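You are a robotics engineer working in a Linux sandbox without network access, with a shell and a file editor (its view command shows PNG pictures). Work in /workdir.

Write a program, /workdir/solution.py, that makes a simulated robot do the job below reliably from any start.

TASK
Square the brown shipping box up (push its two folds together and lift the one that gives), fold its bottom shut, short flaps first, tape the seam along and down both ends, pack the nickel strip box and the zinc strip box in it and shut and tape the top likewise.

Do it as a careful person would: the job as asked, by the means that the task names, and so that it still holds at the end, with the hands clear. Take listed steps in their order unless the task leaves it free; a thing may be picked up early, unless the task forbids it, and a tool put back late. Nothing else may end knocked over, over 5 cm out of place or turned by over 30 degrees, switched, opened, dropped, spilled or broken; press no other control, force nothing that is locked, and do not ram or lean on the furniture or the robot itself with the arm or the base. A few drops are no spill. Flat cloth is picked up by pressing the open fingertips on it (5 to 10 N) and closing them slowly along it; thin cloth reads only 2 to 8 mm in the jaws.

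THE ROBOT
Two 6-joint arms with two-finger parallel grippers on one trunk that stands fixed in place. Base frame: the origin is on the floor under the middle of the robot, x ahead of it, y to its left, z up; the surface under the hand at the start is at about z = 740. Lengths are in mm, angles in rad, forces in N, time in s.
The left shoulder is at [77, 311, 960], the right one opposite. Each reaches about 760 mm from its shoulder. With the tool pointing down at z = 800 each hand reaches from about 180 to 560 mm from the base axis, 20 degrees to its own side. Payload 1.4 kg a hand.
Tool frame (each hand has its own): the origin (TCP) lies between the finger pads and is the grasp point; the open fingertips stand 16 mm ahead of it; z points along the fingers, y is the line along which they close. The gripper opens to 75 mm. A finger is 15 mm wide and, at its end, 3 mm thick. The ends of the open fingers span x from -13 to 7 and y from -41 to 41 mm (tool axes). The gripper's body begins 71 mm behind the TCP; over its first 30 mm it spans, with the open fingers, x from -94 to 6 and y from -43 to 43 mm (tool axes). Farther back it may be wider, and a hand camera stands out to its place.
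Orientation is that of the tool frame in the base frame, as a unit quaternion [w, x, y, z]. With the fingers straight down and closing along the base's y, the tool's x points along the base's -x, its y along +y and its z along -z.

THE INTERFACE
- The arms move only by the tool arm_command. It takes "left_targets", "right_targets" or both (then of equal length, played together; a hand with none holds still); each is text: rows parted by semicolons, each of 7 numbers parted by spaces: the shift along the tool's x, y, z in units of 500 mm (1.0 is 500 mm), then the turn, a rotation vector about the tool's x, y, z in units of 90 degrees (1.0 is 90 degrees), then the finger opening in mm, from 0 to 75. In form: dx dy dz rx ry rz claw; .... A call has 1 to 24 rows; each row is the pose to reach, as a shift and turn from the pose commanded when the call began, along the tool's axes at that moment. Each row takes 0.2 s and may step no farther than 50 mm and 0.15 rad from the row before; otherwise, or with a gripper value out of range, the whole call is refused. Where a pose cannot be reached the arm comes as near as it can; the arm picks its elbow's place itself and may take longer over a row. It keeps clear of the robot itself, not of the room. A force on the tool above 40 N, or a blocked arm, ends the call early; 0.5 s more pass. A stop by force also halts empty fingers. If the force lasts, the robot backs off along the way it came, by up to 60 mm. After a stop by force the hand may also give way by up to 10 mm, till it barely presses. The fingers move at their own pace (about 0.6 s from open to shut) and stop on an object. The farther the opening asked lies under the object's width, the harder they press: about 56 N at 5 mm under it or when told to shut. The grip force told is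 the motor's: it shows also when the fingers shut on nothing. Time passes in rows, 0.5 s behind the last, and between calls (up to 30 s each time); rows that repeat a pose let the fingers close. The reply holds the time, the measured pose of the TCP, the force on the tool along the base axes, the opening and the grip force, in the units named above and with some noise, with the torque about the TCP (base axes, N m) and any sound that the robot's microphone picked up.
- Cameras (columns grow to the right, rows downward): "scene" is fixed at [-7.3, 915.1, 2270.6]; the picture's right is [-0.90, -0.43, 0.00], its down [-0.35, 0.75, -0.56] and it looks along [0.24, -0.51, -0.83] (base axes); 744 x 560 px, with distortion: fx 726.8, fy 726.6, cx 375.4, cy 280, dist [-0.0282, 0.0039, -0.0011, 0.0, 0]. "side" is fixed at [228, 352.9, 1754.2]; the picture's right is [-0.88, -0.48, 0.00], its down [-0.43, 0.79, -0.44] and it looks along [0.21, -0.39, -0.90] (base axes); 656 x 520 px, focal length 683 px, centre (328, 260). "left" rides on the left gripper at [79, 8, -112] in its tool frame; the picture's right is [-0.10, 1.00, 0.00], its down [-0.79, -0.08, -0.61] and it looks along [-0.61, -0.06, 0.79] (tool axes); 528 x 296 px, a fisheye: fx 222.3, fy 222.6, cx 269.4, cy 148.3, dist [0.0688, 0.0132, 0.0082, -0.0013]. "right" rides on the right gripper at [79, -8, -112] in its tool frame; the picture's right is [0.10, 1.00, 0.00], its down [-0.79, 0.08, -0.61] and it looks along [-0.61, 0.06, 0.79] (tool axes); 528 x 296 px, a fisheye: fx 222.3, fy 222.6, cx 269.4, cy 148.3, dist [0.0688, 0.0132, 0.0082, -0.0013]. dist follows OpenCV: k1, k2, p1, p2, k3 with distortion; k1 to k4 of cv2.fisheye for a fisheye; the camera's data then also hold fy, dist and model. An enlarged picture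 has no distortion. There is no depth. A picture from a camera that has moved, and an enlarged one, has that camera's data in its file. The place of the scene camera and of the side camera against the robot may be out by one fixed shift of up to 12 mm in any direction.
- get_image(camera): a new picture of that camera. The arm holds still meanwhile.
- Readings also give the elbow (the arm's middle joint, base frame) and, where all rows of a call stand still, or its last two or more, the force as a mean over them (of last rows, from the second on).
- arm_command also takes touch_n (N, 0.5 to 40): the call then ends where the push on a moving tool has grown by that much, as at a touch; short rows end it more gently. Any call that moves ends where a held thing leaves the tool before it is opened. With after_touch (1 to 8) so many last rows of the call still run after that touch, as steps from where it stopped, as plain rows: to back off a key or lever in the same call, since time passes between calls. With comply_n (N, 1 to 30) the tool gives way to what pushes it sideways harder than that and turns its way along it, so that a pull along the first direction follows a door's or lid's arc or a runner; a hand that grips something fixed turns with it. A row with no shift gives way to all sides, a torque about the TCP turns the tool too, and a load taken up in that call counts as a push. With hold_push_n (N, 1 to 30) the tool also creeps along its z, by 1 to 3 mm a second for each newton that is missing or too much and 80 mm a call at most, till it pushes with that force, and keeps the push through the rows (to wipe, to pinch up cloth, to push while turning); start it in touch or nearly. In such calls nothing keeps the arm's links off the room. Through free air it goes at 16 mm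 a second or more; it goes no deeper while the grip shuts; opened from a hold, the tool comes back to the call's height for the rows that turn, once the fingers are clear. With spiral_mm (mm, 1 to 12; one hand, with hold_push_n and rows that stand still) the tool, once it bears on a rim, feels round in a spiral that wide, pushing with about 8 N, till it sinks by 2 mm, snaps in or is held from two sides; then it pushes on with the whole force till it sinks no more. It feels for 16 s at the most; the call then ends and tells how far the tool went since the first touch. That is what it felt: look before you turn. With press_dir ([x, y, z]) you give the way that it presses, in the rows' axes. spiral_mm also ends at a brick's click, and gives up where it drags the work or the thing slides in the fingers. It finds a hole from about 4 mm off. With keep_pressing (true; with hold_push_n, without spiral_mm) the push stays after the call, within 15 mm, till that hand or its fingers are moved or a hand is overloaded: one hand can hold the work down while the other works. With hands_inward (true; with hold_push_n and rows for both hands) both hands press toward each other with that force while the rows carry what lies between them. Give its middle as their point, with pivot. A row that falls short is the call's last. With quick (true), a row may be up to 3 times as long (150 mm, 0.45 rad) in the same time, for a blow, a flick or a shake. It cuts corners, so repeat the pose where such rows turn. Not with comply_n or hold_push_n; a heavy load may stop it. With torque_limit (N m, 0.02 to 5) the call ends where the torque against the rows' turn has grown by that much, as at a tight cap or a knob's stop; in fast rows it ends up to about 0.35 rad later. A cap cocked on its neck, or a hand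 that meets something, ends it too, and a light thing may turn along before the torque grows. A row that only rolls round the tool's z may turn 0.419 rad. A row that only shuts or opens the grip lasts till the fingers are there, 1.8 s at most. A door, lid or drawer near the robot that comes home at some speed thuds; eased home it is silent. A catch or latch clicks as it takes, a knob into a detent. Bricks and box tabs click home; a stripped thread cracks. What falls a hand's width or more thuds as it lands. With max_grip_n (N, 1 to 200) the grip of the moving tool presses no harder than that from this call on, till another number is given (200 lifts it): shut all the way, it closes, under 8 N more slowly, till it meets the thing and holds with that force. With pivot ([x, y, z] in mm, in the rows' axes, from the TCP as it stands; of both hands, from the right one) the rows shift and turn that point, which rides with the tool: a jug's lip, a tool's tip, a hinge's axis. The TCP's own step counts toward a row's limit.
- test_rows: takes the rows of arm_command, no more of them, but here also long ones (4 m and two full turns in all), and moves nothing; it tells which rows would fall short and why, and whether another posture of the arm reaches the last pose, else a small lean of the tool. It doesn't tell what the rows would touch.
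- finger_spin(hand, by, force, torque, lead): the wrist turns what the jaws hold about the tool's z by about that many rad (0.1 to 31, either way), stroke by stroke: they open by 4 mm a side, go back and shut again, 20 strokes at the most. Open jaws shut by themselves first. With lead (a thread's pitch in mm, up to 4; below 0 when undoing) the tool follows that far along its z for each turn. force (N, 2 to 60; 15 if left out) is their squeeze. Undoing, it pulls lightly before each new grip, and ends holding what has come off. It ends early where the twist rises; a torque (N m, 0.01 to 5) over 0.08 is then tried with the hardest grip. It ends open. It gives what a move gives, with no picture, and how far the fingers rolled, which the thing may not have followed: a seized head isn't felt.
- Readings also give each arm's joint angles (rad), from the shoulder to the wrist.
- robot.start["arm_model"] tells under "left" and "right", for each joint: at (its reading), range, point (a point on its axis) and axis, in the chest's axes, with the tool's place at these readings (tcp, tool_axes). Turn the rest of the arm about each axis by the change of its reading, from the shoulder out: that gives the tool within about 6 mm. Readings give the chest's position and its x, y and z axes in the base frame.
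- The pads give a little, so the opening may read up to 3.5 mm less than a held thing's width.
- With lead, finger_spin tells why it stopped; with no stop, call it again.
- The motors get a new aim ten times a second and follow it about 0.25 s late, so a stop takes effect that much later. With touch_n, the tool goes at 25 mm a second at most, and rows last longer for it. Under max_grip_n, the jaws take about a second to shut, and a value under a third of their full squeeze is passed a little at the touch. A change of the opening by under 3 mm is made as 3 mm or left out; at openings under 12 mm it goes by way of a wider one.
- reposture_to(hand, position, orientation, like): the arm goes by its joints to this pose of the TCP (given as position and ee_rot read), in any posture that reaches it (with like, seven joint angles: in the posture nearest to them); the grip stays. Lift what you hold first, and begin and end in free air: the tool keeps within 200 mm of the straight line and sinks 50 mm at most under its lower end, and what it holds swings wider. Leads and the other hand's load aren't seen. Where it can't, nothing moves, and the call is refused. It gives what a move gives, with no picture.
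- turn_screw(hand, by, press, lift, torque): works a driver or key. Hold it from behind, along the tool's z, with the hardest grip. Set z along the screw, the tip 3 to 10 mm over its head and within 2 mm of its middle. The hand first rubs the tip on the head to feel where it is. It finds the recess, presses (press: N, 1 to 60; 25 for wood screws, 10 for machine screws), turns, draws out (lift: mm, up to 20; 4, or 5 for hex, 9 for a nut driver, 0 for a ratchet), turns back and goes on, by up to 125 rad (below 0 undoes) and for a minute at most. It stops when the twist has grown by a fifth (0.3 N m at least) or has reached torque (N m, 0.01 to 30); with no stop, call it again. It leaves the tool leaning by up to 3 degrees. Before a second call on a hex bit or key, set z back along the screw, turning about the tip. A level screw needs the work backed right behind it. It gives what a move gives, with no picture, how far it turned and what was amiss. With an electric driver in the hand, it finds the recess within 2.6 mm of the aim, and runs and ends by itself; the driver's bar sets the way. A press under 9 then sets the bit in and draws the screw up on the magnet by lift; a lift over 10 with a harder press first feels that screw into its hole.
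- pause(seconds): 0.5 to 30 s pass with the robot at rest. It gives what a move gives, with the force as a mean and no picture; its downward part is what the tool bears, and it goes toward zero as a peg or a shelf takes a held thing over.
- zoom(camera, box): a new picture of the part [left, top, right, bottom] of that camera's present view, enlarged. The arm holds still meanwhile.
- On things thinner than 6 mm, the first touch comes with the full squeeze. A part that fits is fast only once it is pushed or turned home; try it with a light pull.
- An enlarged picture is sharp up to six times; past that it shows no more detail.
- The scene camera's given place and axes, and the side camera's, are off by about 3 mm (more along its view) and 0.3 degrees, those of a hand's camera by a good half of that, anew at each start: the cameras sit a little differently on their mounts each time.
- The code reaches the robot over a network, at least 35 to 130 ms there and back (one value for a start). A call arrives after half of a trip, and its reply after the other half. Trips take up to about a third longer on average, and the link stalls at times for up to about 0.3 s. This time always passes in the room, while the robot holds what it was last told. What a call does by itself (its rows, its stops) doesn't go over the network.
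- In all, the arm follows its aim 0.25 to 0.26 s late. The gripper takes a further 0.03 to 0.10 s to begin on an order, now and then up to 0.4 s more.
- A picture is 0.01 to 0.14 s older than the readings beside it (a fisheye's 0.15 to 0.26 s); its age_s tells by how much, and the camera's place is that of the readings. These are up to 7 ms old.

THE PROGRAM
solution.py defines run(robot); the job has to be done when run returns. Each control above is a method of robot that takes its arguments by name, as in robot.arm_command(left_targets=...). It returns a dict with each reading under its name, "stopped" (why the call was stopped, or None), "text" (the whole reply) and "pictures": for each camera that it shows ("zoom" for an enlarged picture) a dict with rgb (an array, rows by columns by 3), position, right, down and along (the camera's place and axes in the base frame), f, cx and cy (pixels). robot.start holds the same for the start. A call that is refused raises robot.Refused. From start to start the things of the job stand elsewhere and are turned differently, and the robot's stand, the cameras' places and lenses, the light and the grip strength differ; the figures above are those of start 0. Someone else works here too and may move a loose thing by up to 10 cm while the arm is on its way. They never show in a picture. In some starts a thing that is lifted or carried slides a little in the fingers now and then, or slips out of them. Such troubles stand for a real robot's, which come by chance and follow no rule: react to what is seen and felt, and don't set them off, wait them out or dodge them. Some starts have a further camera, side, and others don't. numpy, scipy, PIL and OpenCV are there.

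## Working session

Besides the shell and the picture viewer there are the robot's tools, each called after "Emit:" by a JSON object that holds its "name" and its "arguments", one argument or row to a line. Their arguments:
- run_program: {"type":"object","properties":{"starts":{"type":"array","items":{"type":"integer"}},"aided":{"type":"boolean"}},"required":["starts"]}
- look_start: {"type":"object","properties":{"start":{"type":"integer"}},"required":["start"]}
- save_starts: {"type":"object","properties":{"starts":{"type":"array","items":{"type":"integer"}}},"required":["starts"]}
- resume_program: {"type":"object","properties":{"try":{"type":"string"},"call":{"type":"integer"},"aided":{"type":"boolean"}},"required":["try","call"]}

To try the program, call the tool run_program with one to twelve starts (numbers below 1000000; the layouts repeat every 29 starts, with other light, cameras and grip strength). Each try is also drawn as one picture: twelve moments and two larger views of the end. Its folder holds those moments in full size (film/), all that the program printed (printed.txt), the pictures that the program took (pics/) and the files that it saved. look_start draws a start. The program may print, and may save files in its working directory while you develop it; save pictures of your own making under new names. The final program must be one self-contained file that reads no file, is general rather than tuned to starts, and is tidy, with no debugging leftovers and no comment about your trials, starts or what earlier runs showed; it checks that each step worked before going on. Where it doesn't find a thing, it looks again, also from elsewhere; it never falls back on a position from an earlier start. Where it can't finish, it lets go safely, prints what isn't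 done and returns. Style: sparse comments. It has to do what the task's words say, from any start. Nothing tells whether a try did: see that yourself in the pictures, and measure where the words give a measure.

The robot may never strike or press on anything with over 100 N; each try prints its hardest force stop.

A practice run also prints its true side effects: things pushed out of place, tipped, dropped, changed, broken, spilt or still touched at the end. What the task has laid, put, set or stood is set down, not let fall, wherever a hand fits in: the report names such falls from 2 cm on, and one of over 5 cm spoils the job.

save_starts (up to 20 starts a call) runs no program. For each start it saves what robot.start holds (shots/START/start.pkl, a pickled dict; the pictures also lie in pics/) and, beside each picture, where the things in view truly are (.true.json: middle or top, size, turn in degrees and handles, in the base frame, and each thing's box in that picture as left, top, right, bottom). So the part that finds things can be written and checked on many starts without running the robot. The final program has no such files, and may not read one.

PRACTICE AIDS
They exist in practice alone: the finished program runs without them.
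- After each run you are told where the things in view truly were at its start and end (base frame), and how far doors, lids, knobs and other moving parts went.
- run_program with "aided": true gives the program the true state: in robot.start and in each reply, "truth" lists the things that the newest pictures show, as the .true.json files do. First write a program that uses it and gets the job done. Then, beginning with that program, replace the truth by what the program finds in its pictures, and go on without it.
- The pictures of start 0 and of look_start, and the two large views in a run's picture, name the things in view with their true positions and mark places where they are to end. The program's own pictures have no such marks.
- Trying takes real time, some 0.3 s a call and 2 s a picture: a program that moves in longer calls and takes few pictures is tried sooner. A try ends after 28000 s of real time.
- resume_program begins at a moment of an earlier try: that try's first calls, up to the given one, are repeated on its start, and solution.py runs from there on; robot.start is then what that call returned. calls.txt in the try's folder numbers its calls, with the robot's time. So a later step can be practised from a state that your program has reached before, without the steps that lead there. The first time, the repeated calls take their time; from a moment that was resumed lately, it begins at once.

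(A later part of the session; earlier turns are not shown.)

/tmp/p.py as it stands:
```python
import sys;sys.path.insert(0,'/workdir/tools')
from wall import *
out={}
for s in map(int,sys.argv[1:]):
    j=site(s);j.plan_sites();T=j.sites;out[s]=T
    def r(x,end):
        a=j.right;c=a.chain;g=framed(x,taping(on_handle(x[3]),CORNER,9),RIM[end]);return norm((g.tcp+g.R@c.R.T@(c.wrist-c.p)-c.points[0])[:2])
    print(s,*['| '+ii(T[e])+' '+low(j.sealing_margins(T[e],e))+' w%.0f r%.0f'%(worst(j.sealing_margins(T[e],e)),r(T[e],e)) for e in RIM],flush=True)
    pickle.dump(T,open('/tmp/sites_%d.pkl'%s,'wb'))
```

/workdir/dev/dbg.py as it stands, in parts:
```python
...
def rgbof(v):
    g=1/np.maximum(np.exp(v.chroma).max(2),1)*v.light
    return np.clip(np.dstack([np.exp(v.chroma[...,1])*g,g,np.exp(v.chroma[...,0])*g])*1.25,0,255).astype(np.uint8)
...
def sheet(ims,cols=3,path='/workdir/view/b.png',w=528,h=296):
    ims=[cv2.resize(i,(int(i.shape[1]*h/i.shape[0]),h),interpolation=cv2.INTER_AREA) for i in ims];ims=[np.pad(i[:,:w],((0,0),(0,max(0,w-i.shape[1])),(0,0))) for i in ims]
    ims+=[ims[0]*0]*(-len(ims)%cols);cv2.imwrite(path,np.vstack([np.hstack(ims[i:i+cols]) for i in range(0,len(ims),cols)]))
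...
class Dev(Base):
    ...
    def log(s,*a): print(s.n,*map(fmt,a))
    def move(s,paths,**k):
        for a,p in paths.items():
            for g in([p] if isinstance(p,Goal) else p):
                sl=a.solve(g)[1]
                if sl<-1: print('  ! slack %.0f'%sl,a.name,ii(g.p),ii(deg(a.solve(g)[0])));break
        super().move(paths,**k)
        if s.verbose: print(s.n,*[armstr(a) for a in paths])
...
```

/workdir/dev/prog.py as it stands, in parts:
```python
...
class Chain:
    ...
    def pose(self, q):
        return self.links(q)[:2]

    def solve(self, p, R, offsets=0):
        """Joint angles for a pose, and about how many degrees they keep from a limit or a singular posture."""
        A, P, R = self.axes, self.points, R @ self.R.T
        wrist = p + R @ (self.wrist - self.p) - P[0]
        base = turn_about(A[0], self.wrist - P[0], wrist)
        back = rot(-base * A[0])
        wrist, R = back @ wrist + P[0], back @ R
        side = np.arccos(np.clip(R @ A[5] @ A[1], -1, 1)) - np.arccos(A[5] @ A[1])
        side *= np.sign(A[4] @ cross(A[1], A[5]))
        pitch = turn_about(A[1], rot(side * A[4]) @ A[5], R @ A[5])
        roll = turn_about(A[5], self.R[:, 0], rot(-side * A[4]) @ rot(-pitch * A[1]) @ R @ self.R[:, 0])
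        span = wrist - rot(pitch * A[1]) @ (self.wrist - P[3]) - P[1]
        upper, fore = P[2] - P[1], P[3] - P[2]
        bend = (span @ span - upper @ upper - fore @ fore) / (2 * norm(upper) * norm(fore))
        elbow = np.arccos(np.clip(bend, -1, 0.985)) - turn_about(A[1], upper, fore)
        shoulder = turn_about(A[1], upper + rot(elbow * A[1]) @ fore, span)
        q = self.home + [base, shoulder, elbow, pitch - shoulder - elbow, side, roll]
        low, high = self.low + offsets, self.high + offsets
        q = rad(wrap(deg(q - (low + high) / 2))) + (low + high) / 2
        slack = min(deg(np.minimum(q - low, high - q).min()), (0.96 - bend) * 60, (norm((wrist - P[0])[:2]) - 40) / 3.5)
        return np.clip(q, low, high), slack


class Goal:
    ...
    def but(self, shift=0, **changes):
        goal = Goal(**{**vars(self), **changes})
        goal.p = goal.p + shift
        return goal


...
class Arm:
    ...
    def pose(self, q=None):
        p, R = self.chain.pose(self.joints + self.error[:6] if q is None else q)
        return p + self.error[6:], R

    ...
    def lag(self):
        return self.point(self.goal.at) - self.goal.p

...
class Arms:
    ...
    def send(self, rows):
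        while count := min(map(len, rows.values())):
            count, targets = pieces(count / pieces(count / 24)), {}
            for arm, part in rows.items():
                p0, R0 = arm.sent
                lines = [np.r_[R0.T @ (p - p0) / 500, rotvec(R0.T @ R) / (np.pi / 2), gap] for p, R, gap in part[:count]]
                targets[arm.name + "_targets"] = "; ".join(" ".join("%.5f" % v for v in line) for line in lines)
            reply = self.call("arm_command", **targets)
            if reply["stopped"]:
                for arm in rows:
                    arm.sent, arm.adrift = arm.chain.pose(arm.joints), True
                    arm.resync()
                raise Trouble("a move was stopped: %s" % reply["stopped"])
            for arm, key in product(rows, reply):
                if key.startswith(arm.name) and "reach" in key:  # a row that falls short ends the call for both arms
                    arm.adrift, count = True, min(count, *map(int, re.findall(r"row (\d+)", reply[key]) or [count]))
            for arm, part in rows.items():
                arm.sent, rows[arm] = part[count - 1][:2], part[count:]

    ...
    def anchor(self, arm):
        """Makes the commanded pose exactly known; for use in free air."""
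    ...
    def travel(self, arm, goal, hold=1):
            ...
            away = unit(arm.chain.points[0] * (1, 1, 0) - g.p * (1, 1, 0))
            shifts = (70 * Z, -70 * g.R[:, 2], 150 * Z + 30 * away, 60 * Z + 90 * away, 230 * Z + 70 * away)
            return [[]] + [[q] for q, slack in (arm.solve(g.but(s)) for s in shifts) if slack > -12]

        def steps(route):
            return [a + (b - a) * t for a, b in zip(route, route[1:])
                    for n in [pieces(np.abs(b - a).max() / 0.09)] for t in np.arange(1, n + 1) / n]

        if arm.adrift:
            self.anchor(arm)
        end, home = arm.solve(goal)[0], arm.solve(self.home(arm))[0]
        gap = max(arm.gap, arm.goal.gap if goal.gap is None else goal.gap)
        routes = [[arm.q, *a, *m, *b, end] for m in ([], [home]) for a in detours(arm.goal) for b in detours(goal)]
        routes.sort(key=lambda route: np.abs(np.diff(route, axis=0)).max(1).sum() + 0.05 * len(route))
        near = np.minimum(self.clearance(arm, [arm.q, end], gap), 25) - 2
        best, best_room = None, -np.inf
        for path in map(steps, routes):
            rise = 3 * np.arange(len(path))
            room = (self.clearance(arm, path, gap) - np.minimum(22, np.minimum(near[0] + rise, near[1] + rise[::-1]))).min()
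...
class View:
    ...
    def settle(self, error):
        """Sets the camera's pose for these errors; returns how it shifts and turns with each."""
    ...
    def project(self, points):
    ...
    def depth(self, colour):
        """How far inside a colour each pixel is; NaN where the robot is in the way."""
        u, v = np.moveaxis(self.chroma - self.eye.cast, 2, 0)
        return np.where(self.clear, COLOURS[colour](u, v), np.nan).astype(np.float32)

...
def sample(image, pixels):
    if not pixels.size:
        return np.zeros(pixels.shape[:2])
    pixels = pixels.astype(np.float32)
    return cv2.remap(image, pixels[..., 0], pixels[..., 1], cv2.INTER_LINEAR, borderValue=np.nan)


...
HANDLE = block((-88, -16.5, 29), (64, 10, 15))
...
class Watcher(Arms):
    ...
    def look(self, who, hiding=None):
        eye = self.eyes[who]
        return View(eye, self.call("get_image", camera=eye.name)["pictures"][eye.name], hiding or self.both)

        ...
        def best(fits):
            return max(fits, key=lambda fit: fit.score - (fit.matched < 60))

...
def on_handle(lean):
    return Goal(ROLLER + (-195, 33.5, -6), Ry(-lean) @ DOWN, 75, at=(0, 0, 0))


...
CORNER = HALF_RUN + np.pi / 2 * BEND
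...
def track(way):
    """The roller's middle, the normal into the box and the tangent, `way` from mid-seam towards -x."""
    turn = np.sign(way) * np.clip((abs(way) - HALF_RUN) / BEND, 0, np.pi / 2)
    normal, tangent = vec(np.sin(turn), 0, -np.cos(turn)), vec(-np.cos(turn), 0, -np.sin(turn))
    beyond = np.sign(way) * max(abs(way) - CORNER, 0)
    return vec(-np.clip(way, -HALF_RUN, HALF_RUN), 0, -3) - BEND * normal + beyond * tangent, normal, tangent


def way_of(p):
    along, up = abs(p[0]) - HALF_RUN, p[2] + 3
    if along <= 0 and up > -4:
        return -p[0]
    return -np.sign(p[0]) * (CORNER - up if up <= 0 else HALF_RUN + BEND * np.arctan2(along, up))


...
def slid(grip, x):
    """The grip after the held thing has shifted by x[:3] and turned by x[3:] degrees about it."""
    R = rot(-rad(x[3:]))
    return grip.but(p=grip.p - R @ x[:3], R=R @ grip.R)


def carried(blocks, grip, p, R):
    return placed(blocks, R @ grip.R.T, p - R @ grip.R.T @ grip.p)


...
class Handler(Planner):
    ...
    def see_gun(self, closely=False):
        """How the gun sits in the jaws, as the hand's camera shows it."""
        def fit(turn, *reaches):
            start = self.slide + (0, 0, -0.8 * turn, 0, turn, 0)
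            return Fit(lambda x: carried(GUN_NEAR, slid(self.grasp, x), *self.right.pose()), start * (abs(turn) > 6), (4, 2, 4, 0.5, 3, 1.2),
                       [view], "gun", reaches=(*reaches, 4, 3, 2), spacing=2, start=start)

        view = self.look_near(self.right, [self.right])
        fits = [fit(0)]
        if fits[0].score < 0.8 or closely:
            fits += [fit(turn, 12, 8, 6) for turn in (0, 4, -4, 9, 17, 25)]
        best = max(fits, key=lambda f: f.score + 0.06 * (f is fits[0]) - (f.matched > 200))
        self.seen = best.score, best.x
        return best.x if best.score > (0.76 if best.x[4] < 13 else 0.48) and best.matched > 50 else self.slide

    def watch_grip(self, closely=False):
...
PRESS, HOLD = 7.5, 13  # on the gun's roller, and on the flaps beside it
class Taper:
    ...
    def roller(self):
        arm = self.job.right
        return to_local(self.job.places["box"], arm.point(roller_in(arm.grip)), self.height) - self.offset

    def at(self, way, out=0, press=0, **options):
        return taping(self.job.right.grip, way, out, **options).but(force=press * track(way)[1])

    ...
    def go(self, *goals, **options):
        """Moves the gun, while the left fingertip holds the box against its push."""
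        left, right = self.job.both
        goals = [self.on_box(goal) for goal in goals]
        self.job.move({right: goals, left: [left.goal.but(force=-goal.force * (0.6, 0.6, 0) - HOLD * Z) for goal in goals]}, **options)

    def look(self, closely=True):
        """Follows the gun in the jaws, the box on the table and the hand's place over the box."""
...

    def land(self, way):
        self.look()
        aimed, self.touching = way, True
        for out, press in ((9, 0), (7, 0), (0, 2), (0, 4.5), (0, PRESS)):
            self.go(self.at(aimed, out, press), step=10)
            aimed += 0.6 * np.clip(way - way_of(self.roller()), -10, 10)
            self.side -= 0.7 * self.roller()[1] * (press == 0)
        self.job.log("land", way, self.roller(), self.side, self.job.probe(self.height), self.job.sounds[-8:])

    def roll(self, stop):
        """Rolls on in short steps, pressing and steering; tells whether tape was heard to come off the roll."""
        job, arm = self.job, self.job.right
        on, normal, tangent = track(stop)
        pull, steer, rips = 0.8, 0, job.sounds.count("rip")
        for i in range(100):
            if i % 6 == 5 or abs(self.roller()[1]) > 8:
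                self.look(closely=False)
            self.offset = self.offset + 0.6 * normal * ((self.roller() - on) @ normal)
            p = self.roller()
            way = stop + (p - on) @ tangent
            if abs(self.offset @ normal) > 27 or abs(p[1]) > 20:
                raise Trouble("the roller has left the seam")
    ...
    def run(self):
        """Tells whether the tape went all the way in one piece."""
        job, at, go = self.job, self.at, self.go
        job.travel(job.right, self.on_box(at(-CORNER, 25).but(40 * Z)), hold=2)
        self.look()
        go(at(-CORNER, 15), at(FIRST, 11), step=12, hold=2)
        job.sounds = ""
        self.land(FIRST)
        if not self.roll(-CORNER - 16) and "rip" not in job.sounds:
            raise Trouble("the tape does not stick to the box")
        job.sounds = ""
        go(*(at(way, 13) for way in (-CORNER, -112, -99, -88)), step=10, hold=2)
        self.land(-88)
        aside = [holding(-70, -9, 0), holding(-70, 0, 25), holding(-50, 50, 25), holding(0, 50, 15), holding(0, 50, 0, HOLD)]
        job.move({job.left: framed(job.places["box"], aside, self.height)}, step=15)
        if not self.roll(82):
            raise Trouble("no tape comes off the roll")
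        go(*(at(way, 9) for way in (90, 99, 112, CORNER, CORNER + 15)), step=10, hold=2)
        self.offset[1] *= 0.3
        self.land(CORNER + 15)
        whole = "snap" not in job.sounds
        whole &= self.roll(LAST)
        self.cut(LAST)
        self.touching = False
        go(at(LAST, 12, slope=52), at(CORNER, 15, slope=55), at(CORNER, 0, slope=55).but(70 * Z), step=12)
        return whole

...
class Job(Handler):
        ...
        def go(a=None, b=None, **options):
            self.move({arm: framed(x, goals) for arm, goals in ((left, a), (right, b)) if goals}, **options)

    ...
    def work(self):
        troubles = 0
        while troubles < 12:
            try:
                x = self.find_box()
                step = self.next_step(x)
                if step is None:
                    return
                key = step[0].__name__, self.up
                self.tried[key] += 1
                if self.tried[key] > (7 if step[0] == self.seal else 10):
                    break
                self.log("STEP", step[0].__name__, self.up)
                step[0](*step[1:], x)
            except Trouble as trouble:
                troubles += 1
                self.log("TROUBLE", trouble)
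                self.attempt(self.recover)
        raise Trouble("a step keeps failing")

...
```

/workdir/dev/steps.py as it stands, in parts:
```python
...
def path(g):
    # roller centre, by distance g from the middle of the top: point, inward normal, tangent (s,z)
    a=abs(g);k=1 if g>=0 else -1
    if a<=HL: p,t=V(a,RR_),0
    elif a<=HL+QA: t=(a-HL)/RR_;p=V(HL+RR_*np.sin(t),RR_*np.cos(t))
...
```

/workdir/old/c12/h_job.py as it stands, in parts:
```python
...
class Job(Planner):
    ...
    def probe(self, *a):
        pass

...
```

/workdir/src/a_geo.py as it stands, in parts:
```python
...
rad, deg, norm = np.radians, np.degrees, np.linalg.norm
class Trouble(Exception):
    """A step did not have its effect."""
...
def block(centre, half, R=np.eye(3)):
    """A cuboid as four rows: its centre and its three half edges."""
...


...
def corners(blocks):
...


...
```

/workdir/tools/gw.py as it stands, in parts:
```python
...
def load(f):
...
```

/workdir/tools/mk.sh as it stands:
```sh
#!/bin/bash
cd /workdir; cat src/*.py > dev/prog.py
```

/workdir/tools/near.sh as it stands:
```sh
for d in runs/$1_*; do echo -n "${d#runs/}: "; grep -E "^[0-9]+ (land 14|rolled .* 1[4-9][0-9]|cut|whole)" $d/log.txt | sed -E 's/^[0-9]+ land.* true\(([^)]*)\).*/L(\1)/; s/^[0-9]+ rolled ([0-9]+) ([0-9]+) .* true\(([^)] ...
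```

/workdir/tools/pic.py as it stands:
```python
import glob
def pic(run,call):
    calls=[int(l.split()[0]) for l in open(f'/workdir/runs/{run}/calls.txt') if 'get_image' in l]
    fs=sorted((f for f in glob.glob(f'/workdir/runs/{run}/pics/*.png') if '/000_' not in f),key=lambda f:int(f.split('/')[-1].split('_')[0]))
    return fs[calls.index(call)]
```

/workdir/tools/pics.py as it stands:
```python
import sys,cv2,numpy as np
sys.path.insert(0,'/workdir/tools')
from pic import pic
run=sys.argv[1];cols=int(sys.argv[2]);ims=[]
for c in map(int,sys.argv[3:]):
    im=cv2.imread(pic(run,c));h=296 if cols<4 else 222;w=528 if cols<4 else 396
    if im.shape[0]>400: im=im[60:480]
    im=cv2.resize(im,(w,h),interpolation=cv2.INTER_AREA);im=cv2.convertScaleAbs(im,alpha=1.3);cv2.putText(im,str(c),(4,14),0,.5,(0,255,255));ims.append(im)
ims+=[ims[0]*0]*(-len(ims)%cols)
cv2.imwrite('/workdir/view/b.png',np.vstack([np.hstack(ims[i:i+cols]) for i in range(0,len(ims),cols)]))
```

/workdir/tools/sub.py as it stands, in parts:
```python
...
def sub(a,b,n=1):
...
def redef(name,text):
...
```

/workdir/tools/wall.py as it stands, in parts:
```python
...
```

```bash
cd /workdir; for d in runs/112_* runs/114_*; do echo -n "${d#runs/} $(grep -m1 -E 'site bottom \(' $d/log.txt | awk '{print $4}') "; grep -E "^[0-9]+ land -88" $d/log.txt | sed -E 's/^([0-9]+) land -88 (\([^)]*\)).* true(\([^)]*\)).*/\3/' | head -4 | tr '\n' ' '; echo; done; python3 tools/pics.py 114_start152 3 241 242 244 245; sed -n 238,256p runs/114_start152/calls.txt | tr '\n' ';' | sed 's/ s / /g; s/arm_command/A/g; s/get_image/I/g'
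```

```text
112_start116 (415.8,-193.7,-6.9,28.7) (77,0,14) (84,3,18) 
112_start119 (403.9,-196.4,-7.9,28.2) (92,-10,13) (94,-3,14) 
112_start124 (399.8,-132.6,1.7,29.6) (79,-6,14) (83,-3,13) 
112_start127 (406.1,-196.2,-7.4,28.9) (95,-7,13) (85,-6,13) (89,-6,14) 
112_start128 (418.9,-163.1,-2.8,29.7) (93,8,14) (90,2,13) 
112_start129 (406.1,-196.1,-8.0,27.8) (81,-3,13) (90,-14,14) 
112_start132 (397.0,-202.5,-9.3,28.6) (87,-4,14) (90,-3,14) 
112_start133 (409.1,-185.5,-6.5,29.0) (82,1,14) (90,-3,14) 
112_start136 (405.9,-181.7,-7.0,28.5) (79,-5,13) (88,-3,14) (88,3,14) 
112_start137 (411.1,-179.6,-6.5,29.1) (79,2,13) (91,-2,14) 
112_start138 (413.1,-193.8,-6.9,29.2) (76,-6,14) (93,-3,13) 
112_start139 (408.5,-172.1,-3.9,29.5) (85,-7,14) (86,8,14) 
114_start141 (444.4,-179.6,-8.3,31.2) 
114_start146 (392.8,-94.0,10.7,22.1) (95,1,13) (118,-18,-22) (118,-21,-12) (117,-11,-19) 
114_start147 (428.2,-162.2,-2.4,22.3) (94,-3,14) (93,10,14) 
114_start149 (395.5,-98.4,7.2,24.3) (95,0,13) (85,-2,14) 
114_start150 (407.5,-117.6,3.6,24.4) (122,-14,-20) (97,2,14) 
114_start152 (425.2,-169.9,-4.5,23.6) (108,-12,6) (113,-26,-8) (95,-2,13) (76,-1,13) 
114_start153 (399.7,-94.7,7.7,25.0) (87,3,14) (93,1,13) 
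114_start156 (422.1,-167.1,-2.9,23.7) (93,-4,14) (89,0,14) 
114_start160 (407.0,-149.3,0.3,22.5) (91,-2,13) (95,-2,13) 
114_start163 (406.9,-84.9,10.3,23.5) 
114_start164 (380.6,-109.7,8.0,22.5) (90,2,14) (89,-7,14) 
114_start173 (430.8,-161.5,-2.1,25.4) (89,-8,12) (87,7,14) 
238 586.0 A;239 586.9 A;240 587.7 A;241 589.3 A;242 592.4 A;243 592.5 I;244 596.5 I;245 596.8 I;246 598.3 A;247 599.4 A;248 600.4 A;249 601.5 A;250 602.7 A;251 608.0 A;252 608.1 I;253 612.4 I;254 612.6 I;255 615.4 A;256 616.8 A;Traceback (most recent call last):
  File "/workdir/tools/pics.py", line 6, in <module>
    im=cv2.imread(pic(run,c));h=296 if cols<4 else 222;w=528 if cols<4 else 396
                  ~~~^^^^^^^
  File "/workdir/tools/pic.py", line 5, in pic
    return fs[calls.index(call)]
              ~~~~~~~~~~~^^^^^^
ValueError: 241 is not in list
```

```bash
cd /workdir; tools/near.sh 112 | cut -c1-150; echo; tools/near.sh 114 | cut -c1-190; grep -l "stopped" runs/113_*/calls.txt runs/113_*/printed.txt 2>/dev/null; head -3 runs/113_start146/calls.txt; grep -c reposture runs/113_*/calls.txt | tr '\n' ' '
```

```text
1 0.9 s reposture_to
2 2.7 s arm_command
3 3.5 s reposture_to
runs/113_start140/calls.txt:2 runs/113_start141/calls.txt:4 runs/113_start142/calls.txt:2 runs/113_start143/calls.txt:2 runs/113_start144/calls.txt:2 runs/113_start145/calls.txt:2 runs/113_start146/calls.txt:3 runs/113_start147/calls.txt:3 runs/113_start148/calls.txt:2 runs/113_start149/calls.txt:2 runs/113_start150/calls.txt:4 runs/113_start151/calls.txt:3 bash: tools/near.sh: Permission denied
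bash: tools/near.sh: Permission denied
```

```bash
cd /workdir; chmod +x tools/*.sh; tools/near.sh 112 | cut -c1-150; echo; tools/near.sh 114 | cut -c1-190; grep reposture runs/113_*/calls.txt | awk -F'[: ]' '$2>5{print $1,$2}' | tr '\n' ' '
```

```text
112_start116: L(-117,2,-15) R2(-118,-8,-48) c48 T | L(-114,8,-17) R2(-114,16,-44) c48 T | 
112_start119: L(-118,3,-23) R1(-119,7,-47) c48 T | L(-116,8,-23) R2(-116,10,-46) c40 T | 
112_start124: L(-118,-3,-27) R1(-117,-4,-63) c48 T | L(-116,1,-24) R2(-115,-5,-51) c40 T | 
112_start127: L(-117,-5,-26) L(-117,-1,-18) R2(-116,2,-46) c48 T | L(-116,-1,-20) R1(-115,1,-44) c48 T | 
112_start128: L(-116,8,-26) R1(-116,6,-51) c48 T | L(-114,1,-21) R2(-116,-3,-51) c44 T | 
112_start129: L(-116,-1,-17) R2(-116,6,-48) c48 T | L(-116,-6,-24) R2(-114,-7,-47) c40 T | 
112_start132: L(-117,3,-23) R1(-116,3,-45) c48 T | L(-115,-3,-21) R2(-115,-3,-50) c40 T | 
112_start133: L(-117,-3,-19) R1(-116,4,-48) c48 T | L(-115,-3,-21) R2(-115,-1,-47) c48 T | 
112_start136: L(-117,-6,-23) R1(-116,-1,-42) c48 T | L(-116,-0,-23) R0(-115,-16,-43) c48 F | L(-114,-10,-22) R2(-115,-7,-50) c40 T | 
112_start137: L(-116,1,-22) R1(-115,-0,-54) c48 T | L(-115,0,-24) R2(-115,-1,-50) c48 T | 
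112_start138: L(-118,1,-18) R2(-116,4,-45) c48 T | L(-115,4,-20) R1(-115,4,-45) c48 T | 
112_start139: L(-118,-5,-25) R1(-116,-5,-54) c48 T | L(-115,5,-23) R2(-116,5,-50) c40 T | 

114_start141: 
114_start146: L(-115,-2,-16) R2(-115,4,-40) c48 T | L(-115,-6,-17) R2(-114,-4,-42) c48 T | 
114_start147: L(-117,-2,-22) R1(-117,-9,-57) c48 T | L(-115,13,-22) R2(-116,9,-52) c44 T | 
114_start149: L(-116,1,-24) R1(-115,6,-53) c48 T | L(-116,3,-21) R1(-116,-14,-45) c52 T | 
114_start150: L(-114,-6,-23) R0(-114,-8,-35) c48 F | 
114_start152: L(-119,-2,-21) R0(-119,-2,-58) c48 F | L(-118,-2,-20) R1(-118,-4,-50) c48 T | L(-115,1,-22) R2(-116,-2,-50) c40 T | 
114_start153: L(-117,3,-23) R1(-117,4,-53) c48 T | L(-116,-1,-26) R2(-117,2,-52) c44 T | 
114_start156: L(-116,5,-23) R1(-116,7,-60) c48 T | L(-116,-1,-22) R2(-115,0,-48) c44 T | 
114_start160: L(-119,5,-22) R1(-116,6,-59) c48 T | L(-116,1,-22) R2(-114,1,-48) c40 T | 
114_start163: 
114_start164: L(-117,1,-24) R1(-116,1,-53) c48 T | L(-115,-1,-22) R3(-116,-13,-77) c52 T | 
114_start173: L(-117,-3,-24) R1(-116,-1,-54) c48 T | L(-115,4,-23) R2(-114,2,-51) c40 T | 
runs/113_start141/calls.txt 514 runs/113_start141/calls.txt 607 runs/113_start146/calls.txt 159 runs/113_start147/calls.txt 366 runs/113_start150/calls.txt 134 runs/113_start150/calls.txt 137 runs/113_start151/calls.txt 576 
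```

```bash
cd /workdir; sed -n 1,125p src/c_see.py; grep -n "GUN" src/d_things.py; sed -n '/^GUN/,/^$/p' src/d_things.py | head -30
```

```text
# ---------------------------------------------------------------- seeing

# Each colour as a depth in u = log(R/G), v = log(B/G): positive inside.
COLOURS = {
    "card": lambda u, v: np.minimum(u - v - 0.35, 0.45 - u - v),
    "red": lambda u, v: np.minimum(u - 0.55, u + v - 0.4),
    "gun": lambda u, v: u - v - 0.9,
    "nickel": lambda u, v: np.minimum(v - u - 0.42, -0.17 - u),
    "zinc": lambda u, v: np.minimum(-0.55 - u - v, -0.25 - u),
    "table": lambda u, v: np.minimum(np.minimum(-0.1 - u - v, 0.5 + u + v), 0.3 - np.abs(u - v)),
}
CARD_CHROMA = vec(0.27, -0.33)
# Spreads of the six joint offsets, the base shift, and the camera's shift and turn on its mount.
HAND_ERROR = np.r_[rad([0.5, 0.7, 0.7, 2.5, 2.5, 2.5]), [0.8] * 3, [1.7] * 3, rad([0.17] * 3)]
HAND_PLAY = np.r_[rad([0.08, 0.12, 0.12, 0.3, 0.35, 0.3]), [0.5] * 3, [0.1] * 3, rad([0.03] * 3)]
FIXED_ERROR = np.r_[[0] * 9, [8] * 3, rad([0.3] * 3)]
FIXED_PLAY = FIXED_ERROR / 4
BLEED = 0.4  # px by which a colour may reach beyond its edge


class Eye:
    def __init__(self, name, arm=None):
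        self.name, self.arm, self.mount_error, self.cast, self.mount = name, arm, np.zeros(6), np.zeros(2), None
        self.play = HAND_PLAY if arm else FIXED_PLAY
        self.spread = np.diag(HAND_ERROR if arm else FIXED_ERROR)
        if arm:  # the readings are true near the middle of an arm's reach
            p, _, axes, points = arm.chain.links(arm.chain.solve(vec(300, 300 * arm.side, 800), DOWN)[0])
            self.spread[6:9, :6] = -np.cross(axes, p - points).T * HAND_ERROR[:6]

    @property
    def error(self):
        return np.r_[self.arm.error if self.arm else np.zeros(9), self.mount_error]

    @error.setter
    def error(self, values):
        self.mount_error = values[9:]
        if self.arm:
            self.arm.error = values[:9]


class View:
    def __init__(self, eye, picture, arms):
        self.eye, self.play, self.lens = eye, eye.play, {k: v for k, v in picture.items() if k != "rgb"}
        self.p, self.R = vec(*picture["position"]), aim(vec(*picture["along"]), vec(*picture["right"]))
        if eye.arm:
            self.joints = eye.arm.joints
            p, R = eye.arm.chain.pose(self.joints)
            self.mount = R.T @ (self.p - p), R.T @ self.R
            eye.mount = eye.mount or self.mount
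        else:
            self.mount = self.p, self.R
        self.settle(eye.error)
        rgb = cv2.GaussianBlur(picture["rgb"].astype(np.float32), (0, 0), 0.8) + 4
        self.chroma, self.light = np.log(rgb[..., ::2] / rgb[..., 1:2]), rgb.max(2)
        hidden = np.zeros(rgb.shape[:2], np.uint8)
        for arm in arms:
            for i, part in enumerate(arm.parts(arm.joints + arm.error[:6], arm.gap)):
                part = part[(part - self.p) @ self.R[:, 2] > 0.1 * norm(part - self.p, axis=1)]
                if len(part) > 2 and (arm is not eye.arm or i < 3):
                    cv2.fillConvexPoly(hidden, cv2.convexHull(np.int32(self.project(part))), 1)
        self.clear = (cv2.dilate(hidden, np.ones((7, 7))) == 0) & (cv2.erode(self.light, np.ones((3, 3))) > 14)

    def settle(self, error):
        """Sets the camera's pose for these errors; returns how it shifts and turns with each."""
        p, R, J = np.zeros(3), np.eye(3), np.zeros((6, 15))
        if self.eye.arm:
            p, R, axes, points = self.eye.arm.chain.links(self.joints + error[:6])
            J[:3, :6], J[3:, :6] = np.cross(axes, p + R @ self.mount[0] - points).T, axes.T
        J[:3, 6:9], J[:3, 9:12], J[3:, 12:] = np.eye(3), R, R
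        self.p, self.R = p + error[6:9] + R @ (self.mount[0] + error[9:12]), R @ rot(error[12:]) @ self.mount[1]
        return J

    def project(self, points):
        lens, local = self.lens, (points - self.p) @ self.R
        if lens.get("model") == "fisheye":
            r = norm(local[:, :2], axis=1) + 1e-9
            a = np.minimum(np.arctan2(r, local[:, 2]), 1.5)
            flat = local[:, :2] * (a * np.polyval([*lens["dist"][::-1], 1], a * a) / r)[:, None]
        else:
            k1, k2, p1, p2, k3 = lens.get("dist", np.zeros(5))
            x, y = np.clip(local[:, :2] / np.maximum(local[:, 2:], 1), -1.5, 1.5).T
            r = x * x + y * y
            gain = np.polyval([k3, k2, k1, 1], r) + 2 * p1 * y + 2 * p2 * x
            flat = np.c_[x * gain + p2 * r, y * gain + p1 * r]
        return flat * (lens["f"], lens.get("fy", lens["f"])) + (lens["cx"], lens["cy"])

    def depth(self, colour):
        """How far inside a colour each pixel is; NaN where the robot is in the way."""
        u, v = np.moveaxis(self.chroma - self.eye.cast, 2, 0)
        return np.where(self.clear, COLOURS[colour](u, v), np.nan).astype(np.float32)

    def outline(self, blocks, spacing):
        """Points on the silhouette of the blocks: block index, place in it, pixel and outward normal."""
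        index, place, along = [], [], []
        for i, j in product(range(len(blocks)), range(3)):
            n = int(2 * norm(blocks[i, j + 1]) / spacing + 0.5)
            for a, b, t in product((-1, 1), (-1, 1), (np.arange(n) + 0.5) / max(n, 1) * 2 - 1):
                index.append(i)
                place.append((1, *np.roll((t, a, b), j)))
                along.append(unit(blocks[i, j + 1]))
        index, place = np.array(index), np.array(place)
        points = np.einsum("nk,nkd->nd", place, blocks[index])
        rays = points - self.p
        out = np.cross(rays, along)
        out *= (0.3 * norm(rays, axis=1) / self.lens["f"] / (norm(out, axis=1) + 1e-9))[:, None]
        plus, minus = hits(self.p, rays + out, blocks), hits(self.p, rays - out, blocks)
        out *= np.where(plus, -1, 1)[:, None]
        keep = (plus != minus) & ~hits(self.p, rays + 10 * out, blocks)  # narrow slots show no clean edge
        points, out = points[keep], out[keep]
        pixels = self.project(points)
        tangent = self.project(points + np.array(along)[keep]) - pixels
        normal = tangent[:, ::-1] * (1, -1) / (norm(tangent, axis=1)[:, None] + 1e-9)
        normal *= np.sign(((self.project(points + out) - pixels) * normal).sum(1))[:, None]
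        return index[keep], place[keep], pixels, normal


def sample(image, pixels):
    if not pixels.size:
        return np.zeros(pixels.shape[:2])
    pixels = pixels.astype(np.float32)
    return cv2.remap(image, pixels[..., 0], pixels[..., 1], cv2.INTER_LINEAR, borderValue=np.nan)


def edge_offsets(depth, pixels, normals, reach):
    """Along each normal, how far off the colour ends; NaN where it doesn't, and whether it was in view."""
76:GUN_RED = np.array([HANDLE, *disc((36, 9.5, 54.5), 36, 1)])
77:GUN_NEAR = np.array([block((-89, -16.5, 29), vec(64, 10.5, 15) - 3.5 * np.roll(cut, i)) for cut in ((0, 1, 1), (1, 0.3, 0.3))
79:GUN = np.array([HANDLE, *disc((37, 9, 29), 54, 29)[::2], block((105, -42, 29), (50, 21, 29))])
GUN_RED = np.array([HANDLE, *disc((36, 9.5, 54.5), 36, 1)])
GUN_NEAR = np.array([block((-89, -16.5, 29), vec(64, 10.5, 15) - 3.5 * np.roll(cut, i)) for cut in ((0, 1, 1), (1, 0.3, 0.3))
                     for i in range(3)] + disc((37, 9, 29), 54, 24, 12))
GUN = np.array([HANDLE, *disc((37, 9, 29), 54, 29)[::2], block((105, -42, 29), (50, 21, 29))])
ROLLER = vec(141.5, -50.5, 29)
# The leaflet's sloping face and what is behind it, from the middle of its foot.
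LEAFLET = np.array([block(Ry(20) @ vec(40, 0, 141), (40, 212, 141), Ry(20))])
```

```bash
cd /workdir; sed -n 1,125p dev/dbg.py | cut -c1-220; cat tools/sub.py tools/sol.sh tools/pic.py
```

```text
import sys,os,pickle,glob,json,time
sys.path.insert(0,'/workdir/dev')
from prog import *
import prog
np.set_printoptions(precision=2,suppress=True,linewidth=170)
def ii(v): return '('+','.join('%.0f'%a for a in np.ravel(v))+')'
def ff(v): return '('+','.join('%.1f'%a for a in np.ravel(v))+')'
def rgbof(v):
    g=1/np.maximum(np.exp(v.chroma).max(2),1)*v.light
    return np.clip(np.dstack([np.exp(v.chroma[...,1])*g,g,np.exp(v.chroma[...,0])*g])*1.25,0,255).astype(np.uint8)
def draw(v,blocks=None,colour='card',s=1,text=''):
    im=rgbof(v);im[~v.clear]=im[~v.clear]//2+np.uint8([50,0,0]);im=cv2.resize(im,None,fx=s,fy=s,interpolation=cv2.INTER_CUBIC)
    if blocks is not None:
        _,_,px,n=v.outline(blocks,9);o,sh=edge_offsets(v.depth(colour),px,n,3)
        for p,e,k in zip(px,o,sh): cv2.circle(im,tuple(np.int32(np.clip((p+.5)*s-.5,-1e4,1e4)*8)),8,(0,255,0) if abs(e)<2 else (0,0,255) if k else (255,255,0),-1,cv2.LINE_AA,3)
    cv2.putText(im,text,(4,14),0,.5,(0,255,255));return im
def sheet(ims,cols=3,path='/workdir/view/b.png',w=528,h=296):
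    ims=[cv2.resize(i,(int(i.shape[1]*h/i.shape[0]),h),interpolation=cv2.INTER_AREA) for i in ims];ims=[np.pad(i[:,:w],((0,0),(0,max(0,w-i.shape[1])),(0,0))) for i in ims]
    ims+=[ims[0]*0]*(-len(ims)%cols);cv2.imwrite(path,np.vstack([np.hstack(ims[i:i+cols]) for i in range(0,len(ims),cols)]))
def things(s):
    T={}
    for f in glob.glob('/workdir/shots/%d/pics/*.true.json'%s): T.update({t['name'].replace('brown shipping ',''):t for t in json.load(open(f))['things']})
    return T
DRY=bool(os.environ.get('DRY'))
def quiet():
    if not DRY: sys.stdout=open('log.txt','w',buffering=1)
def armstr(a):
    return '%s%s e%s g%.0f'%(a.name[0].upper(),ii(a.point(a.goal.at)),ii(a.lag()),a.gap)
def fmt(a):
    if isinstance(a,(float,np.floating)): return '%.2f'%a if abs(a)<3 else '%.1f'%a
    if isinstance(a,np.ndarray): return ff(a)
    if isinstance(a,(list,tuple)): return '['+' '.join(map(fmt,a))+']'
    return str(a)
Base=getattr(prog,'Job',Watcher)
class Dev(Base):
    n=0;verbose=False
    def __init__(s,robot):
        s.truth={};s.took(robot.start);super().__init__(robot)
    def took(s,r):
        for t in r.get('truth',[]): s.truth[t['name'].replace('brown shipping ','')]=t
    def call(s,control,**k):
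        s.n+=1;r=super().call(control,**k);s.took(r)
        if control=='arm_command' and not DRY:
            with open('dev.txt','a') as f:
                for a,part in s.rows.items():
                    n=k[a.name+'_targets'].count(';')+1
                    if r['stopped']: n=min(n,int(re.findall(r'row (\d+)',r['stopped'])[0]))
                    p,R,_=part[n-1];p1,R1=a.chain.pose(a.joints);d=norm(p-p1)
                    if d>35 or r['stopped']: print(s.n,a.name,'%.0f %.1f'%(d,deg(norm(rotvec(R@R1.T)))),ii(p-p1),ff(deg(a.chain.solve(p,R)[0]-a.joints)),ii(deg(a.joints)),'step %.0f'%norm(p-a.sent[0]),n,'STOP' if r['stop
        if control=='get_image': s.pics={**getattr(s,'pics',{}),**r['pictures']}
        if r.get('heard') not in(None,'','rip') or r.get('stopped'): print(s.n,'**',r.get('heard') or '',r.get('stopped') or '')
        for k_,v in r.items():
            if 'reach' in k_:
                a=s.left if k_.startswith('left') else s.right;Q=[a.chain.solve(p,R)[0]+a.error[:6] for p,R,_ in s.rows.get(a,[])[-4:]]
                print(s.n,'** reach',a.name,str(v)[:100],[(ii(deg(q)),int(a.fold(q)),int(distance(a.body(q,22),np.array(s.obstacles['shelf'])).min())) for q in Q[-2:]])
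        return r
    def send(s,rows):
        s.rows=rows;super().send(rows);s.rows={}
    def log(s,*a): print(s.n,*map(fmt,a))
    def move(s,paths,**k):
        for a,p in paths.items():
            for g in([p] if isinstance(p,Goal) else p):
                sl=a.solve(g)[1]
                if sl<-1: print('  ! slack %.0f'%sl,a.name,ii(g.p),ii(deg(a.solve(g)[0])));break
        super().move(paths,**k)
        if s.verbose: print(s.n,*[armstr(a) for a in paths])
    def save(s,name):
        if DRY: return
        d={k:v for k,v in s.__dict__.items() if k not in('robot','pics','rows')};pickle.dump(d,open('ck_%s.pkl'%name,'wb'));print('CK',name)
def restore(robot,run,name):
    j=Dev.__new__(Dev);j.__dict__=pickle.load(open(glob.glob('/workdir/runs/%s*/ck_%s.pkl'%(run,name))[0],'rb'));j.robot=robot
    j.__dict__.setdefault('aimed',None);j.__dict__.setdefault('inside',{});j.__dict__.setdefault('tried',Counter())
    if DRY: robot.attach(j)
    return j
def tbox(s):
    T=s.truth;g=lambda n:('%.0f'%T['box '+n]['now']) if 'box '+n in T and 'now' in T['box '+n] else '-'
    b=T.get('box',{})
    return 'T front%s yaw %s tilt %s shear %s B %s T %s'%(ii(b.get('centre',[])),b.get('yaw'),b.get('tilt'),g('left wall'),'/'.join(g(k+' bottom flap') for k in('left','right','front','back')),'/'.join(g(k+' top flap') f
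class Stop(Exception): pass
def _fb(s):
    if s.n>getattr(s,'n0',-1): s.save('%d'%s.n)
    try: return Base.find_box(s)
    finally: print('    ',tbox(s))
def _fit(s,up,x,views):
    f=Base.fit_box(s,up,x,views)
    if not DRY and f.score>getattr(s,'bestfit',{}).get(s.n,0):
        s.bestfit={s.n:f.score};sheet([draw(v,f.blocks,text='%d %.2f'%(s.n,f.score)) for v in views],3,'fit_%04d.jpg'%s.n)
    return f
def _ns(s,x):
    st=Base.next_step(s,x)
    if st and UNTIL and (st[0].__name__+' '+s.up).startswith(UNTIL[0]): raise Stop
    return st
UNTIL=[]
Dev.find_box=_fb;Dev.fit_box=_fit;Dev.next_step=_ns
def trueroller(s):
    from scipy.optimize import least_squares
    g=s.truth['red tape gun'];C=vec(*g['centre']);H=vec(*g['handles'][0])-C;G0=s.right.pose()[1]@s.right.grip.R.T
    def res(w):
        G=rot(w)@G0;y=rad(g['yaw'])
        return np.r_[G@vec(-94,-17,0)-H,100*(G[2,2]-cos(g['tilt'])),100*(G[1,0]*np.cos(y)-G[0,0]*np.sin(y)),2*w]
    w=least_squares(res,np.zeros(3)).x;G=rot(w)@G0
    return C+G@vec(141.5,-50.5,0),G,deg(G0.T@w)
def trueclosed(s):
    t=s.truth['box'];u=Rz(t['yaw'])@X;v=np.cross(Z,u);c=vec(*t['centre'])
    k=np.sign(v@(vec(*s.truth['box back wall']['centre'])-c));c=c+72*k*v;return vec(c[0],c[1],wrap(t['yaw'],180))

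def go(robot,run=None,ck=None,until=None):
    quiet();j=restore(robot,run,ck) if run else Dev(robot);UNTIL[:]=[until] if until else [];j.n0=j.n
    try:
        if not run: j.attempt(j.survey);j.plan_sites();print({k:ii(v) for k,v in j.sites.items()})
        j.work();j.attempt(j.return_gun);j.park();print('DONE',tbox(j));ends(j)
    except Stop: print('STOPPED')
    except Trouble as e: print('FAILED',e,tbox(j));j.save('fail');j.let_go()
    except Exception:
        import traceback;print('FAILED CRASH',traceback.format_exc()[-900:]);j.save('fail')
    return j
def _probe(s,height):
    if 'box' not in s.truth: return ''
    P,G,w=trueroller(s);b=trueclosed(s);x=s.places['box'];t=to_local(b,P,height);r=to_local(x,s.right.point(roller_in(s.right.grip)),height)-getattr(s,'offset',0);r0=to_local(x,s.right.point(roller_in(s.grasp)),height)
    return 'true%s err%s raw%s box%s seen %.1f %s sight %.1f %d'%(ii(t),ii(r-t),ii(r0-t),ii(b-x[:3]),s.seen[0],ii(s.seen[1][[0,2,4,5]]),*s.sight[:2])
Dev.probe=_probe
def _trace(s,i,way,y,press,pull,height,rip):
    s.tr=(s.tr if i%6 else [])+['%.0f/%.0f'%(way,y)]
    if i%6==5: print(s.n,*s.tr,'P%d/%.1f'%(press,pull),s.probe(height))
Dev.trace=_trace
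import glob
def sub(a,b,n=1):
    fs=[f for f in glob.glob('/workdir/src/*.py') if a in open(f).read()]
    assert len(fs)==1,(a,fs)
    s=open(fs[0]).read();assert s.count(a)==n,(a,s.count(a));open(fs[0],'w').write(s.replace(a,b))
def redef(name,text):
    import re
    for f in glob.glob('/workdir/src/*.py'):
        s=open(f).read();m=re.search(r'^( *)def %s\(.*?(?=\n+\1(?:def |@)|\n\n\n\S|\n*\Z)'%name,s,re.S|re.M)
        if m:
            open(f,'w').write(s[:m.start()]+text.strip('\n')+s[m.end():]);return
    assert 0,name
#!/bin/bash
# writes the dev stub: args of go()
cd /workdir; tools/mk.sh; printf 'import sys;sys.path.insert(0,"/workdir/dev")\nfrom dbg import *\ndef run(robot):\n    go(robot,%s)\n' "$1" > solution.py
import glob
def pic(run,call):
    calls=[int(l.split()[0]) for l in open(f'/workdir/runs/{run}/calls.txt') if 'get_image' in l]
    fs=sorted((f for f in glob.glob(f'/workdir/runs/{run}/pics/*.png') if '/000_' not in f),key=lambda f:int(f.split('/')[-1].split('_')[0]))
    return fs[calls.index(call)]
```

```bash
cd /workdir; python3 - <<'E'
import sys;sys.path.insert(0,'tools')
from sub import *
sub('''                for arm in rows:
                    arm.sent, arm.adrift = arm.chain.pose(arm.joints), True
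''','''                for arm in self.both:  # a stop resets the command of the resting arm, too
                    arm.sent, arm.adrift = arm.chain.pose(arm.joints), True
''')
sub('''        if arm.adrift:
            self.anchor(arm)
            self.move({arm: goal}, hold=hold)''','''        if arm.adrift or norm(arm.lag()) > 25:
            self.log("anchor", arm.name, arm.lag())
            self.anchor(arm)
            self.move({arm: goal}, hold=hold)''')
sub('''        return best.x if best.score > (0.76 if best.x[4] < 13 else 0.48) and best.matched > 50 else self.slide
''','''        if best.score > (0.76 if best.x[4] < 13 else 0.48) and best.matched > 50:
            return best.x
        butt = carried(GUN_BUTT, slid(self.grasp, self.slide), *self.right.pose())
        red = sample(view.depth("red"), view.project(corners(butt))[None])
        self.log("butt", (red > 0).sum(), (red < 0).sum())
        if (red < 0).sum() > 2 * (red > 0).sum():
            raise Trouble("the gun has turned in the jaws")
        return self.slide
''')
sub('''GUN = np.array([HANDLE,''','''GUN_BUTT = np.array([block((-125, -16.5, 29), (15, 4, 6))])
GUN = np.array([HANDLE,''')
E
tools/mk.sh; grep -n "def corners" -A6 src/a_geo.py; cat > /tmp/g.py <<'E'
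import sys;sys.path.insert(0,'/workdir/dev');sys.path.insert(0,'/workdir/tools')
from dbg import *
from pic import pic
from PIL import Image
ims=[]
def test(run,call,lean):
    f=sorted(glob.glob('/workdir/runs/%s/ck_[0-9]*.pkl'%run),key=os.path.getmtime)[-1]
    j=Dev.__new__(Dev);j.__dict__=pickle.load(open(f,'rb'));p=pic(run,call);d=json.load(open(p[:-4]+'.json'));d['rgb']=np.array(Image.open(p).convert('RGB'))
    a=j.right;a.gap=21;v=View(j.eyes[a],d,[]);v.mount=v.eye.mount;v.settle(v.eye.error)
    b=carried(GUN_BUTT,on_handle(lean),*a.pose());px=v.project(corners(b));red=sample(v.depth('red'),px[None])
    print(run,call,p[-12:],(red>0).sum(),(red<0).sum(),len(px));im=rgbof(v)
    for q in px: cv2.circle(im,tuple(np.int32(q)),2,(0,255,0),-1)
    ims.append(im)
for r,c,l in (('114_start150',222,24),('114_start150',227,24),('114_start152',243,24),('114_start149',244,24),('114_start163',205,10),('112_start116',250,29)):
    calls=[int(x.split()[0]) for x in open('/workdir/runs/%s/calls.txt'%r) if 'get_image' in x]
    c=next(k for k in calls if k>=c and 'right' in pic(r,k));test(r,c,l)
sheet(ims)
E
python3 /tmp/g.py
```

```text
98:def corners(blocks):
99-    signs = np.array([(1, *s) for s in product((-1, 0, 1), repeat=3)], float)
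100-    return (signs @ np.asarray(blocks)).reshape(-1, 3)
101-
102-
103-def distance(points, blocks):
104-    """Signed distance from each point to the nearest block."""
114_start150 222 53_right.png 22 0 27
114_start150 227 58_right.png 0 22 27
114_start152 243 73_right.png 25 0 27
114_start149 244 73_right.png 25 0 27
114_start163 205 33_right.png 18 0 27
112_start116 254 83_right.png 27 0 27
```

View /workdir/view/b.png

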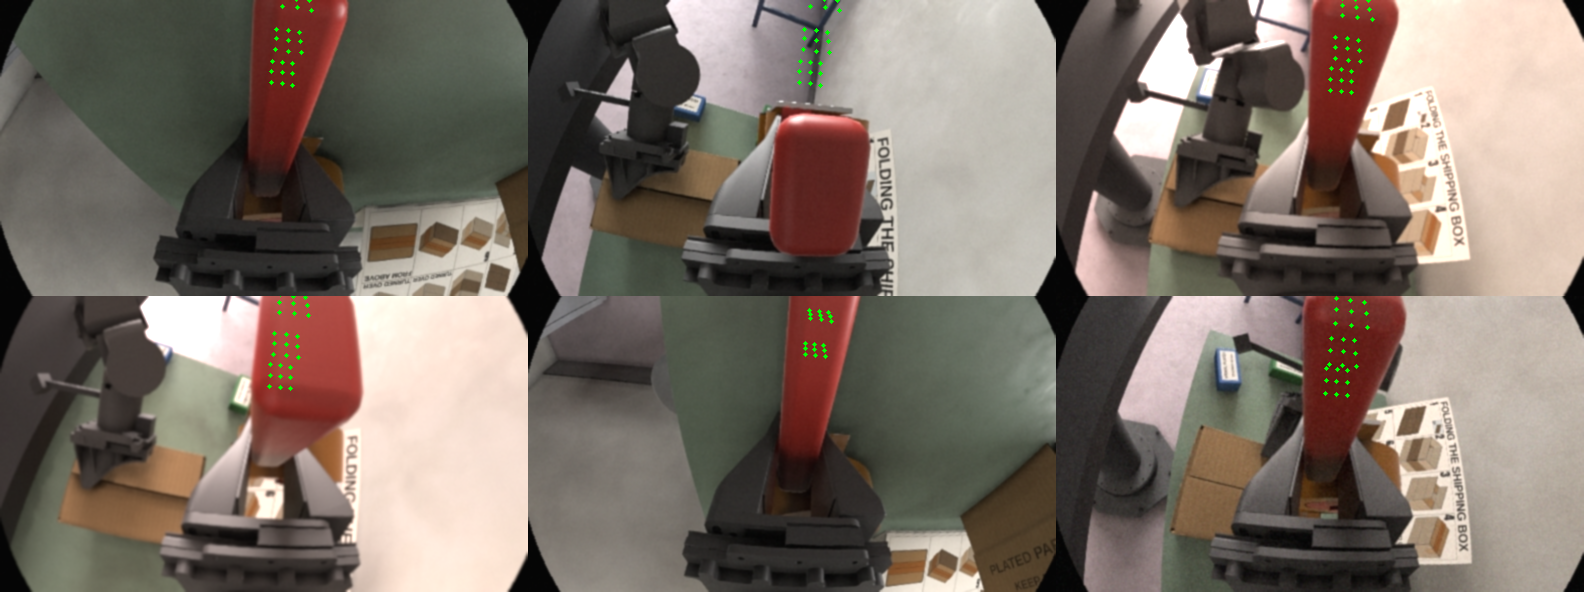

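```bash
cd /workdir; for d in runs/104_* runs/11[24]_*; do echo -n "${d#runs/} "; grep -oE "seen [01]\.[0-9]" $d/log.txt | awk '{print $2}' | sort | uniq -c | awk '$2<0.85{printf "%s:%s ",$2,$1}'; echo; done | awk 'NF>1'
```

```text
104_start102 0.8:9 
104_start105 0.5:1 0.6:12 0.7:13 0.8:13 
104_start106 0.4:2 0.5:1 0.6:3 0.8:1 
104_start65 0.8:7 
104_start68 0.5:8 0.6:9 0.7:7 0.8:10 
104_start72 0.6:6 0.7:9 0.8:8 
104_start88 0.7:5 0.8:7 
104_start89 0.7:6 0.8:19 
104_start91 0.6:6 0.7:7 0.8:9 
104_start92 0.5:7 0.6:3 0.8:3 
104_start93 0.6:1 0.7:2 0.8:5 
104_start96 0.5:3 0.6:4 0.8:3 
112_start116 0.8:3 
112_start119 0.6:3 0.7:1 0.8:14 
112_start124 0.6:7 0.8:2 
112_start127 0.8:6 
112_start128 0.8:2 
112_start129 0.8:3 
112_start132 0.6:4 0.7:4 0.8:6 
112_start137 0.8:3 
112_start138 0.7:4 0.8:12 
112_start139 0.6:7 0.7:2 0.8:10 
114_start146 0.5:15 0.6:15 0.7:12 0.8:7 
114_start147 0.8:12 
114_start149 0.6:11 0.7:3 0.8:4 
114_start150 0.4:1 0.5:4 0.6:3 0.8:4 
114_start152 0.8:12 
114_start153 0.8:3 
114_start160 0.6:10 0.7:5 0.8:6 
114_start164 0.7:9 0.8:5 
114_start173 0.7:2 0.8:3 
```

```bash
cd /workdir; python3 - <<'E'
import sys;sys.path.insert(0,'tools')
from sub import *
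redef('land','''
    def land(self, way):
        """Brings the roller over a place on its track, against the pull of the tape, and presses it on."""
        def step(out, press, direction):
            self.go(self.at(way, out).but(force=press * normal + pull * direction), step=10)
            return way - way_of(self.roller())

        self.look()
        _, normal, tangent = track(way)
        pull, self.touching = 0, True
        for i in range(6):
            short = step(8, 0, tangent - 0.4 * normal)
            pull = np.clip(pull + 0.07 * short, -2, 4)
            self.side -= 0.6 * np.clip(self.roller()[1], -12, 12)
            self.job.log("  hover", short, pull, self.side, self.roller())
            if i and abs(short) < 5:
                break
        for press in (2, 4.5, PRESS):
            pull = np.clip(pull + 0.07 * np.clip(step(0, press, tangent), -10, 10), -2, 4)
        self.job.log("land", way, self.roller(), self.side, pull, self.job.probe(self.height), self.job.sounds[-8:])
''')
sub('''        go(*(at(way, 13) for way in (-CORNER, -112, -99, -88)), step=10, hold=2)
        self.land(-88)''','''        go(*(at(way, 15) for way in (-CORNER, -112, -99, -86)), step=10, hold=2)
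        self.land(-86)''')
sub('''if self.tried[key] > (7 if step[0] == self.seal else 10):''','''if self.tried[key] > (8 if step[0] == self.seal else 20):''')
sub('''(norm((wrist - P[0])[:2]) - 40) / 3.5)''','''(norm((wrist - P[0])[:2]) - 35) / 2.5)''')
E
tools/mk.sh; timeout 500 python3 /tmp/p.py 25 1 5 7 & timeout 500 python3 /tmp/p.py 2 4 18 19; wait
```

```text
25 | (441,-180,-5,22) 18#0.0 w13 r100 | (452,-173,-1,22) 12#3.0 w7 r126
2 | (416,-176,-4,27) 24#6.0 w20 r70 | (452,-171,-0,22) 11#3.0 w7 r127
1 | (392,-121,5,26) 24#6.0 w18 r70 | (394,42,20,13) 7#3.0 w0 r187
4 | (397,-131,4,27) 24#6.0 w19 r69 | (399,37,19,13) 7#3.0 w0 r186
5 | (401,-139,2,27) 24#6.0 w20 r70 | (399,-35,17,14) 6#3.15 w0 r152
18 | (401,-137,3,27) 24#6.0 w19 r70 | (410,-61,14,16) 8#3.0 w3 r143
7 | (419,-183,-5,27) 24#6.0 w20 r70 | (452,-173,-1,22) 12#3.0 w7 r126
19 | (382,-149,0,21) 15#3.8 w11 r58 | (380,68,22,15) -4#3.8 w-8 r191
```

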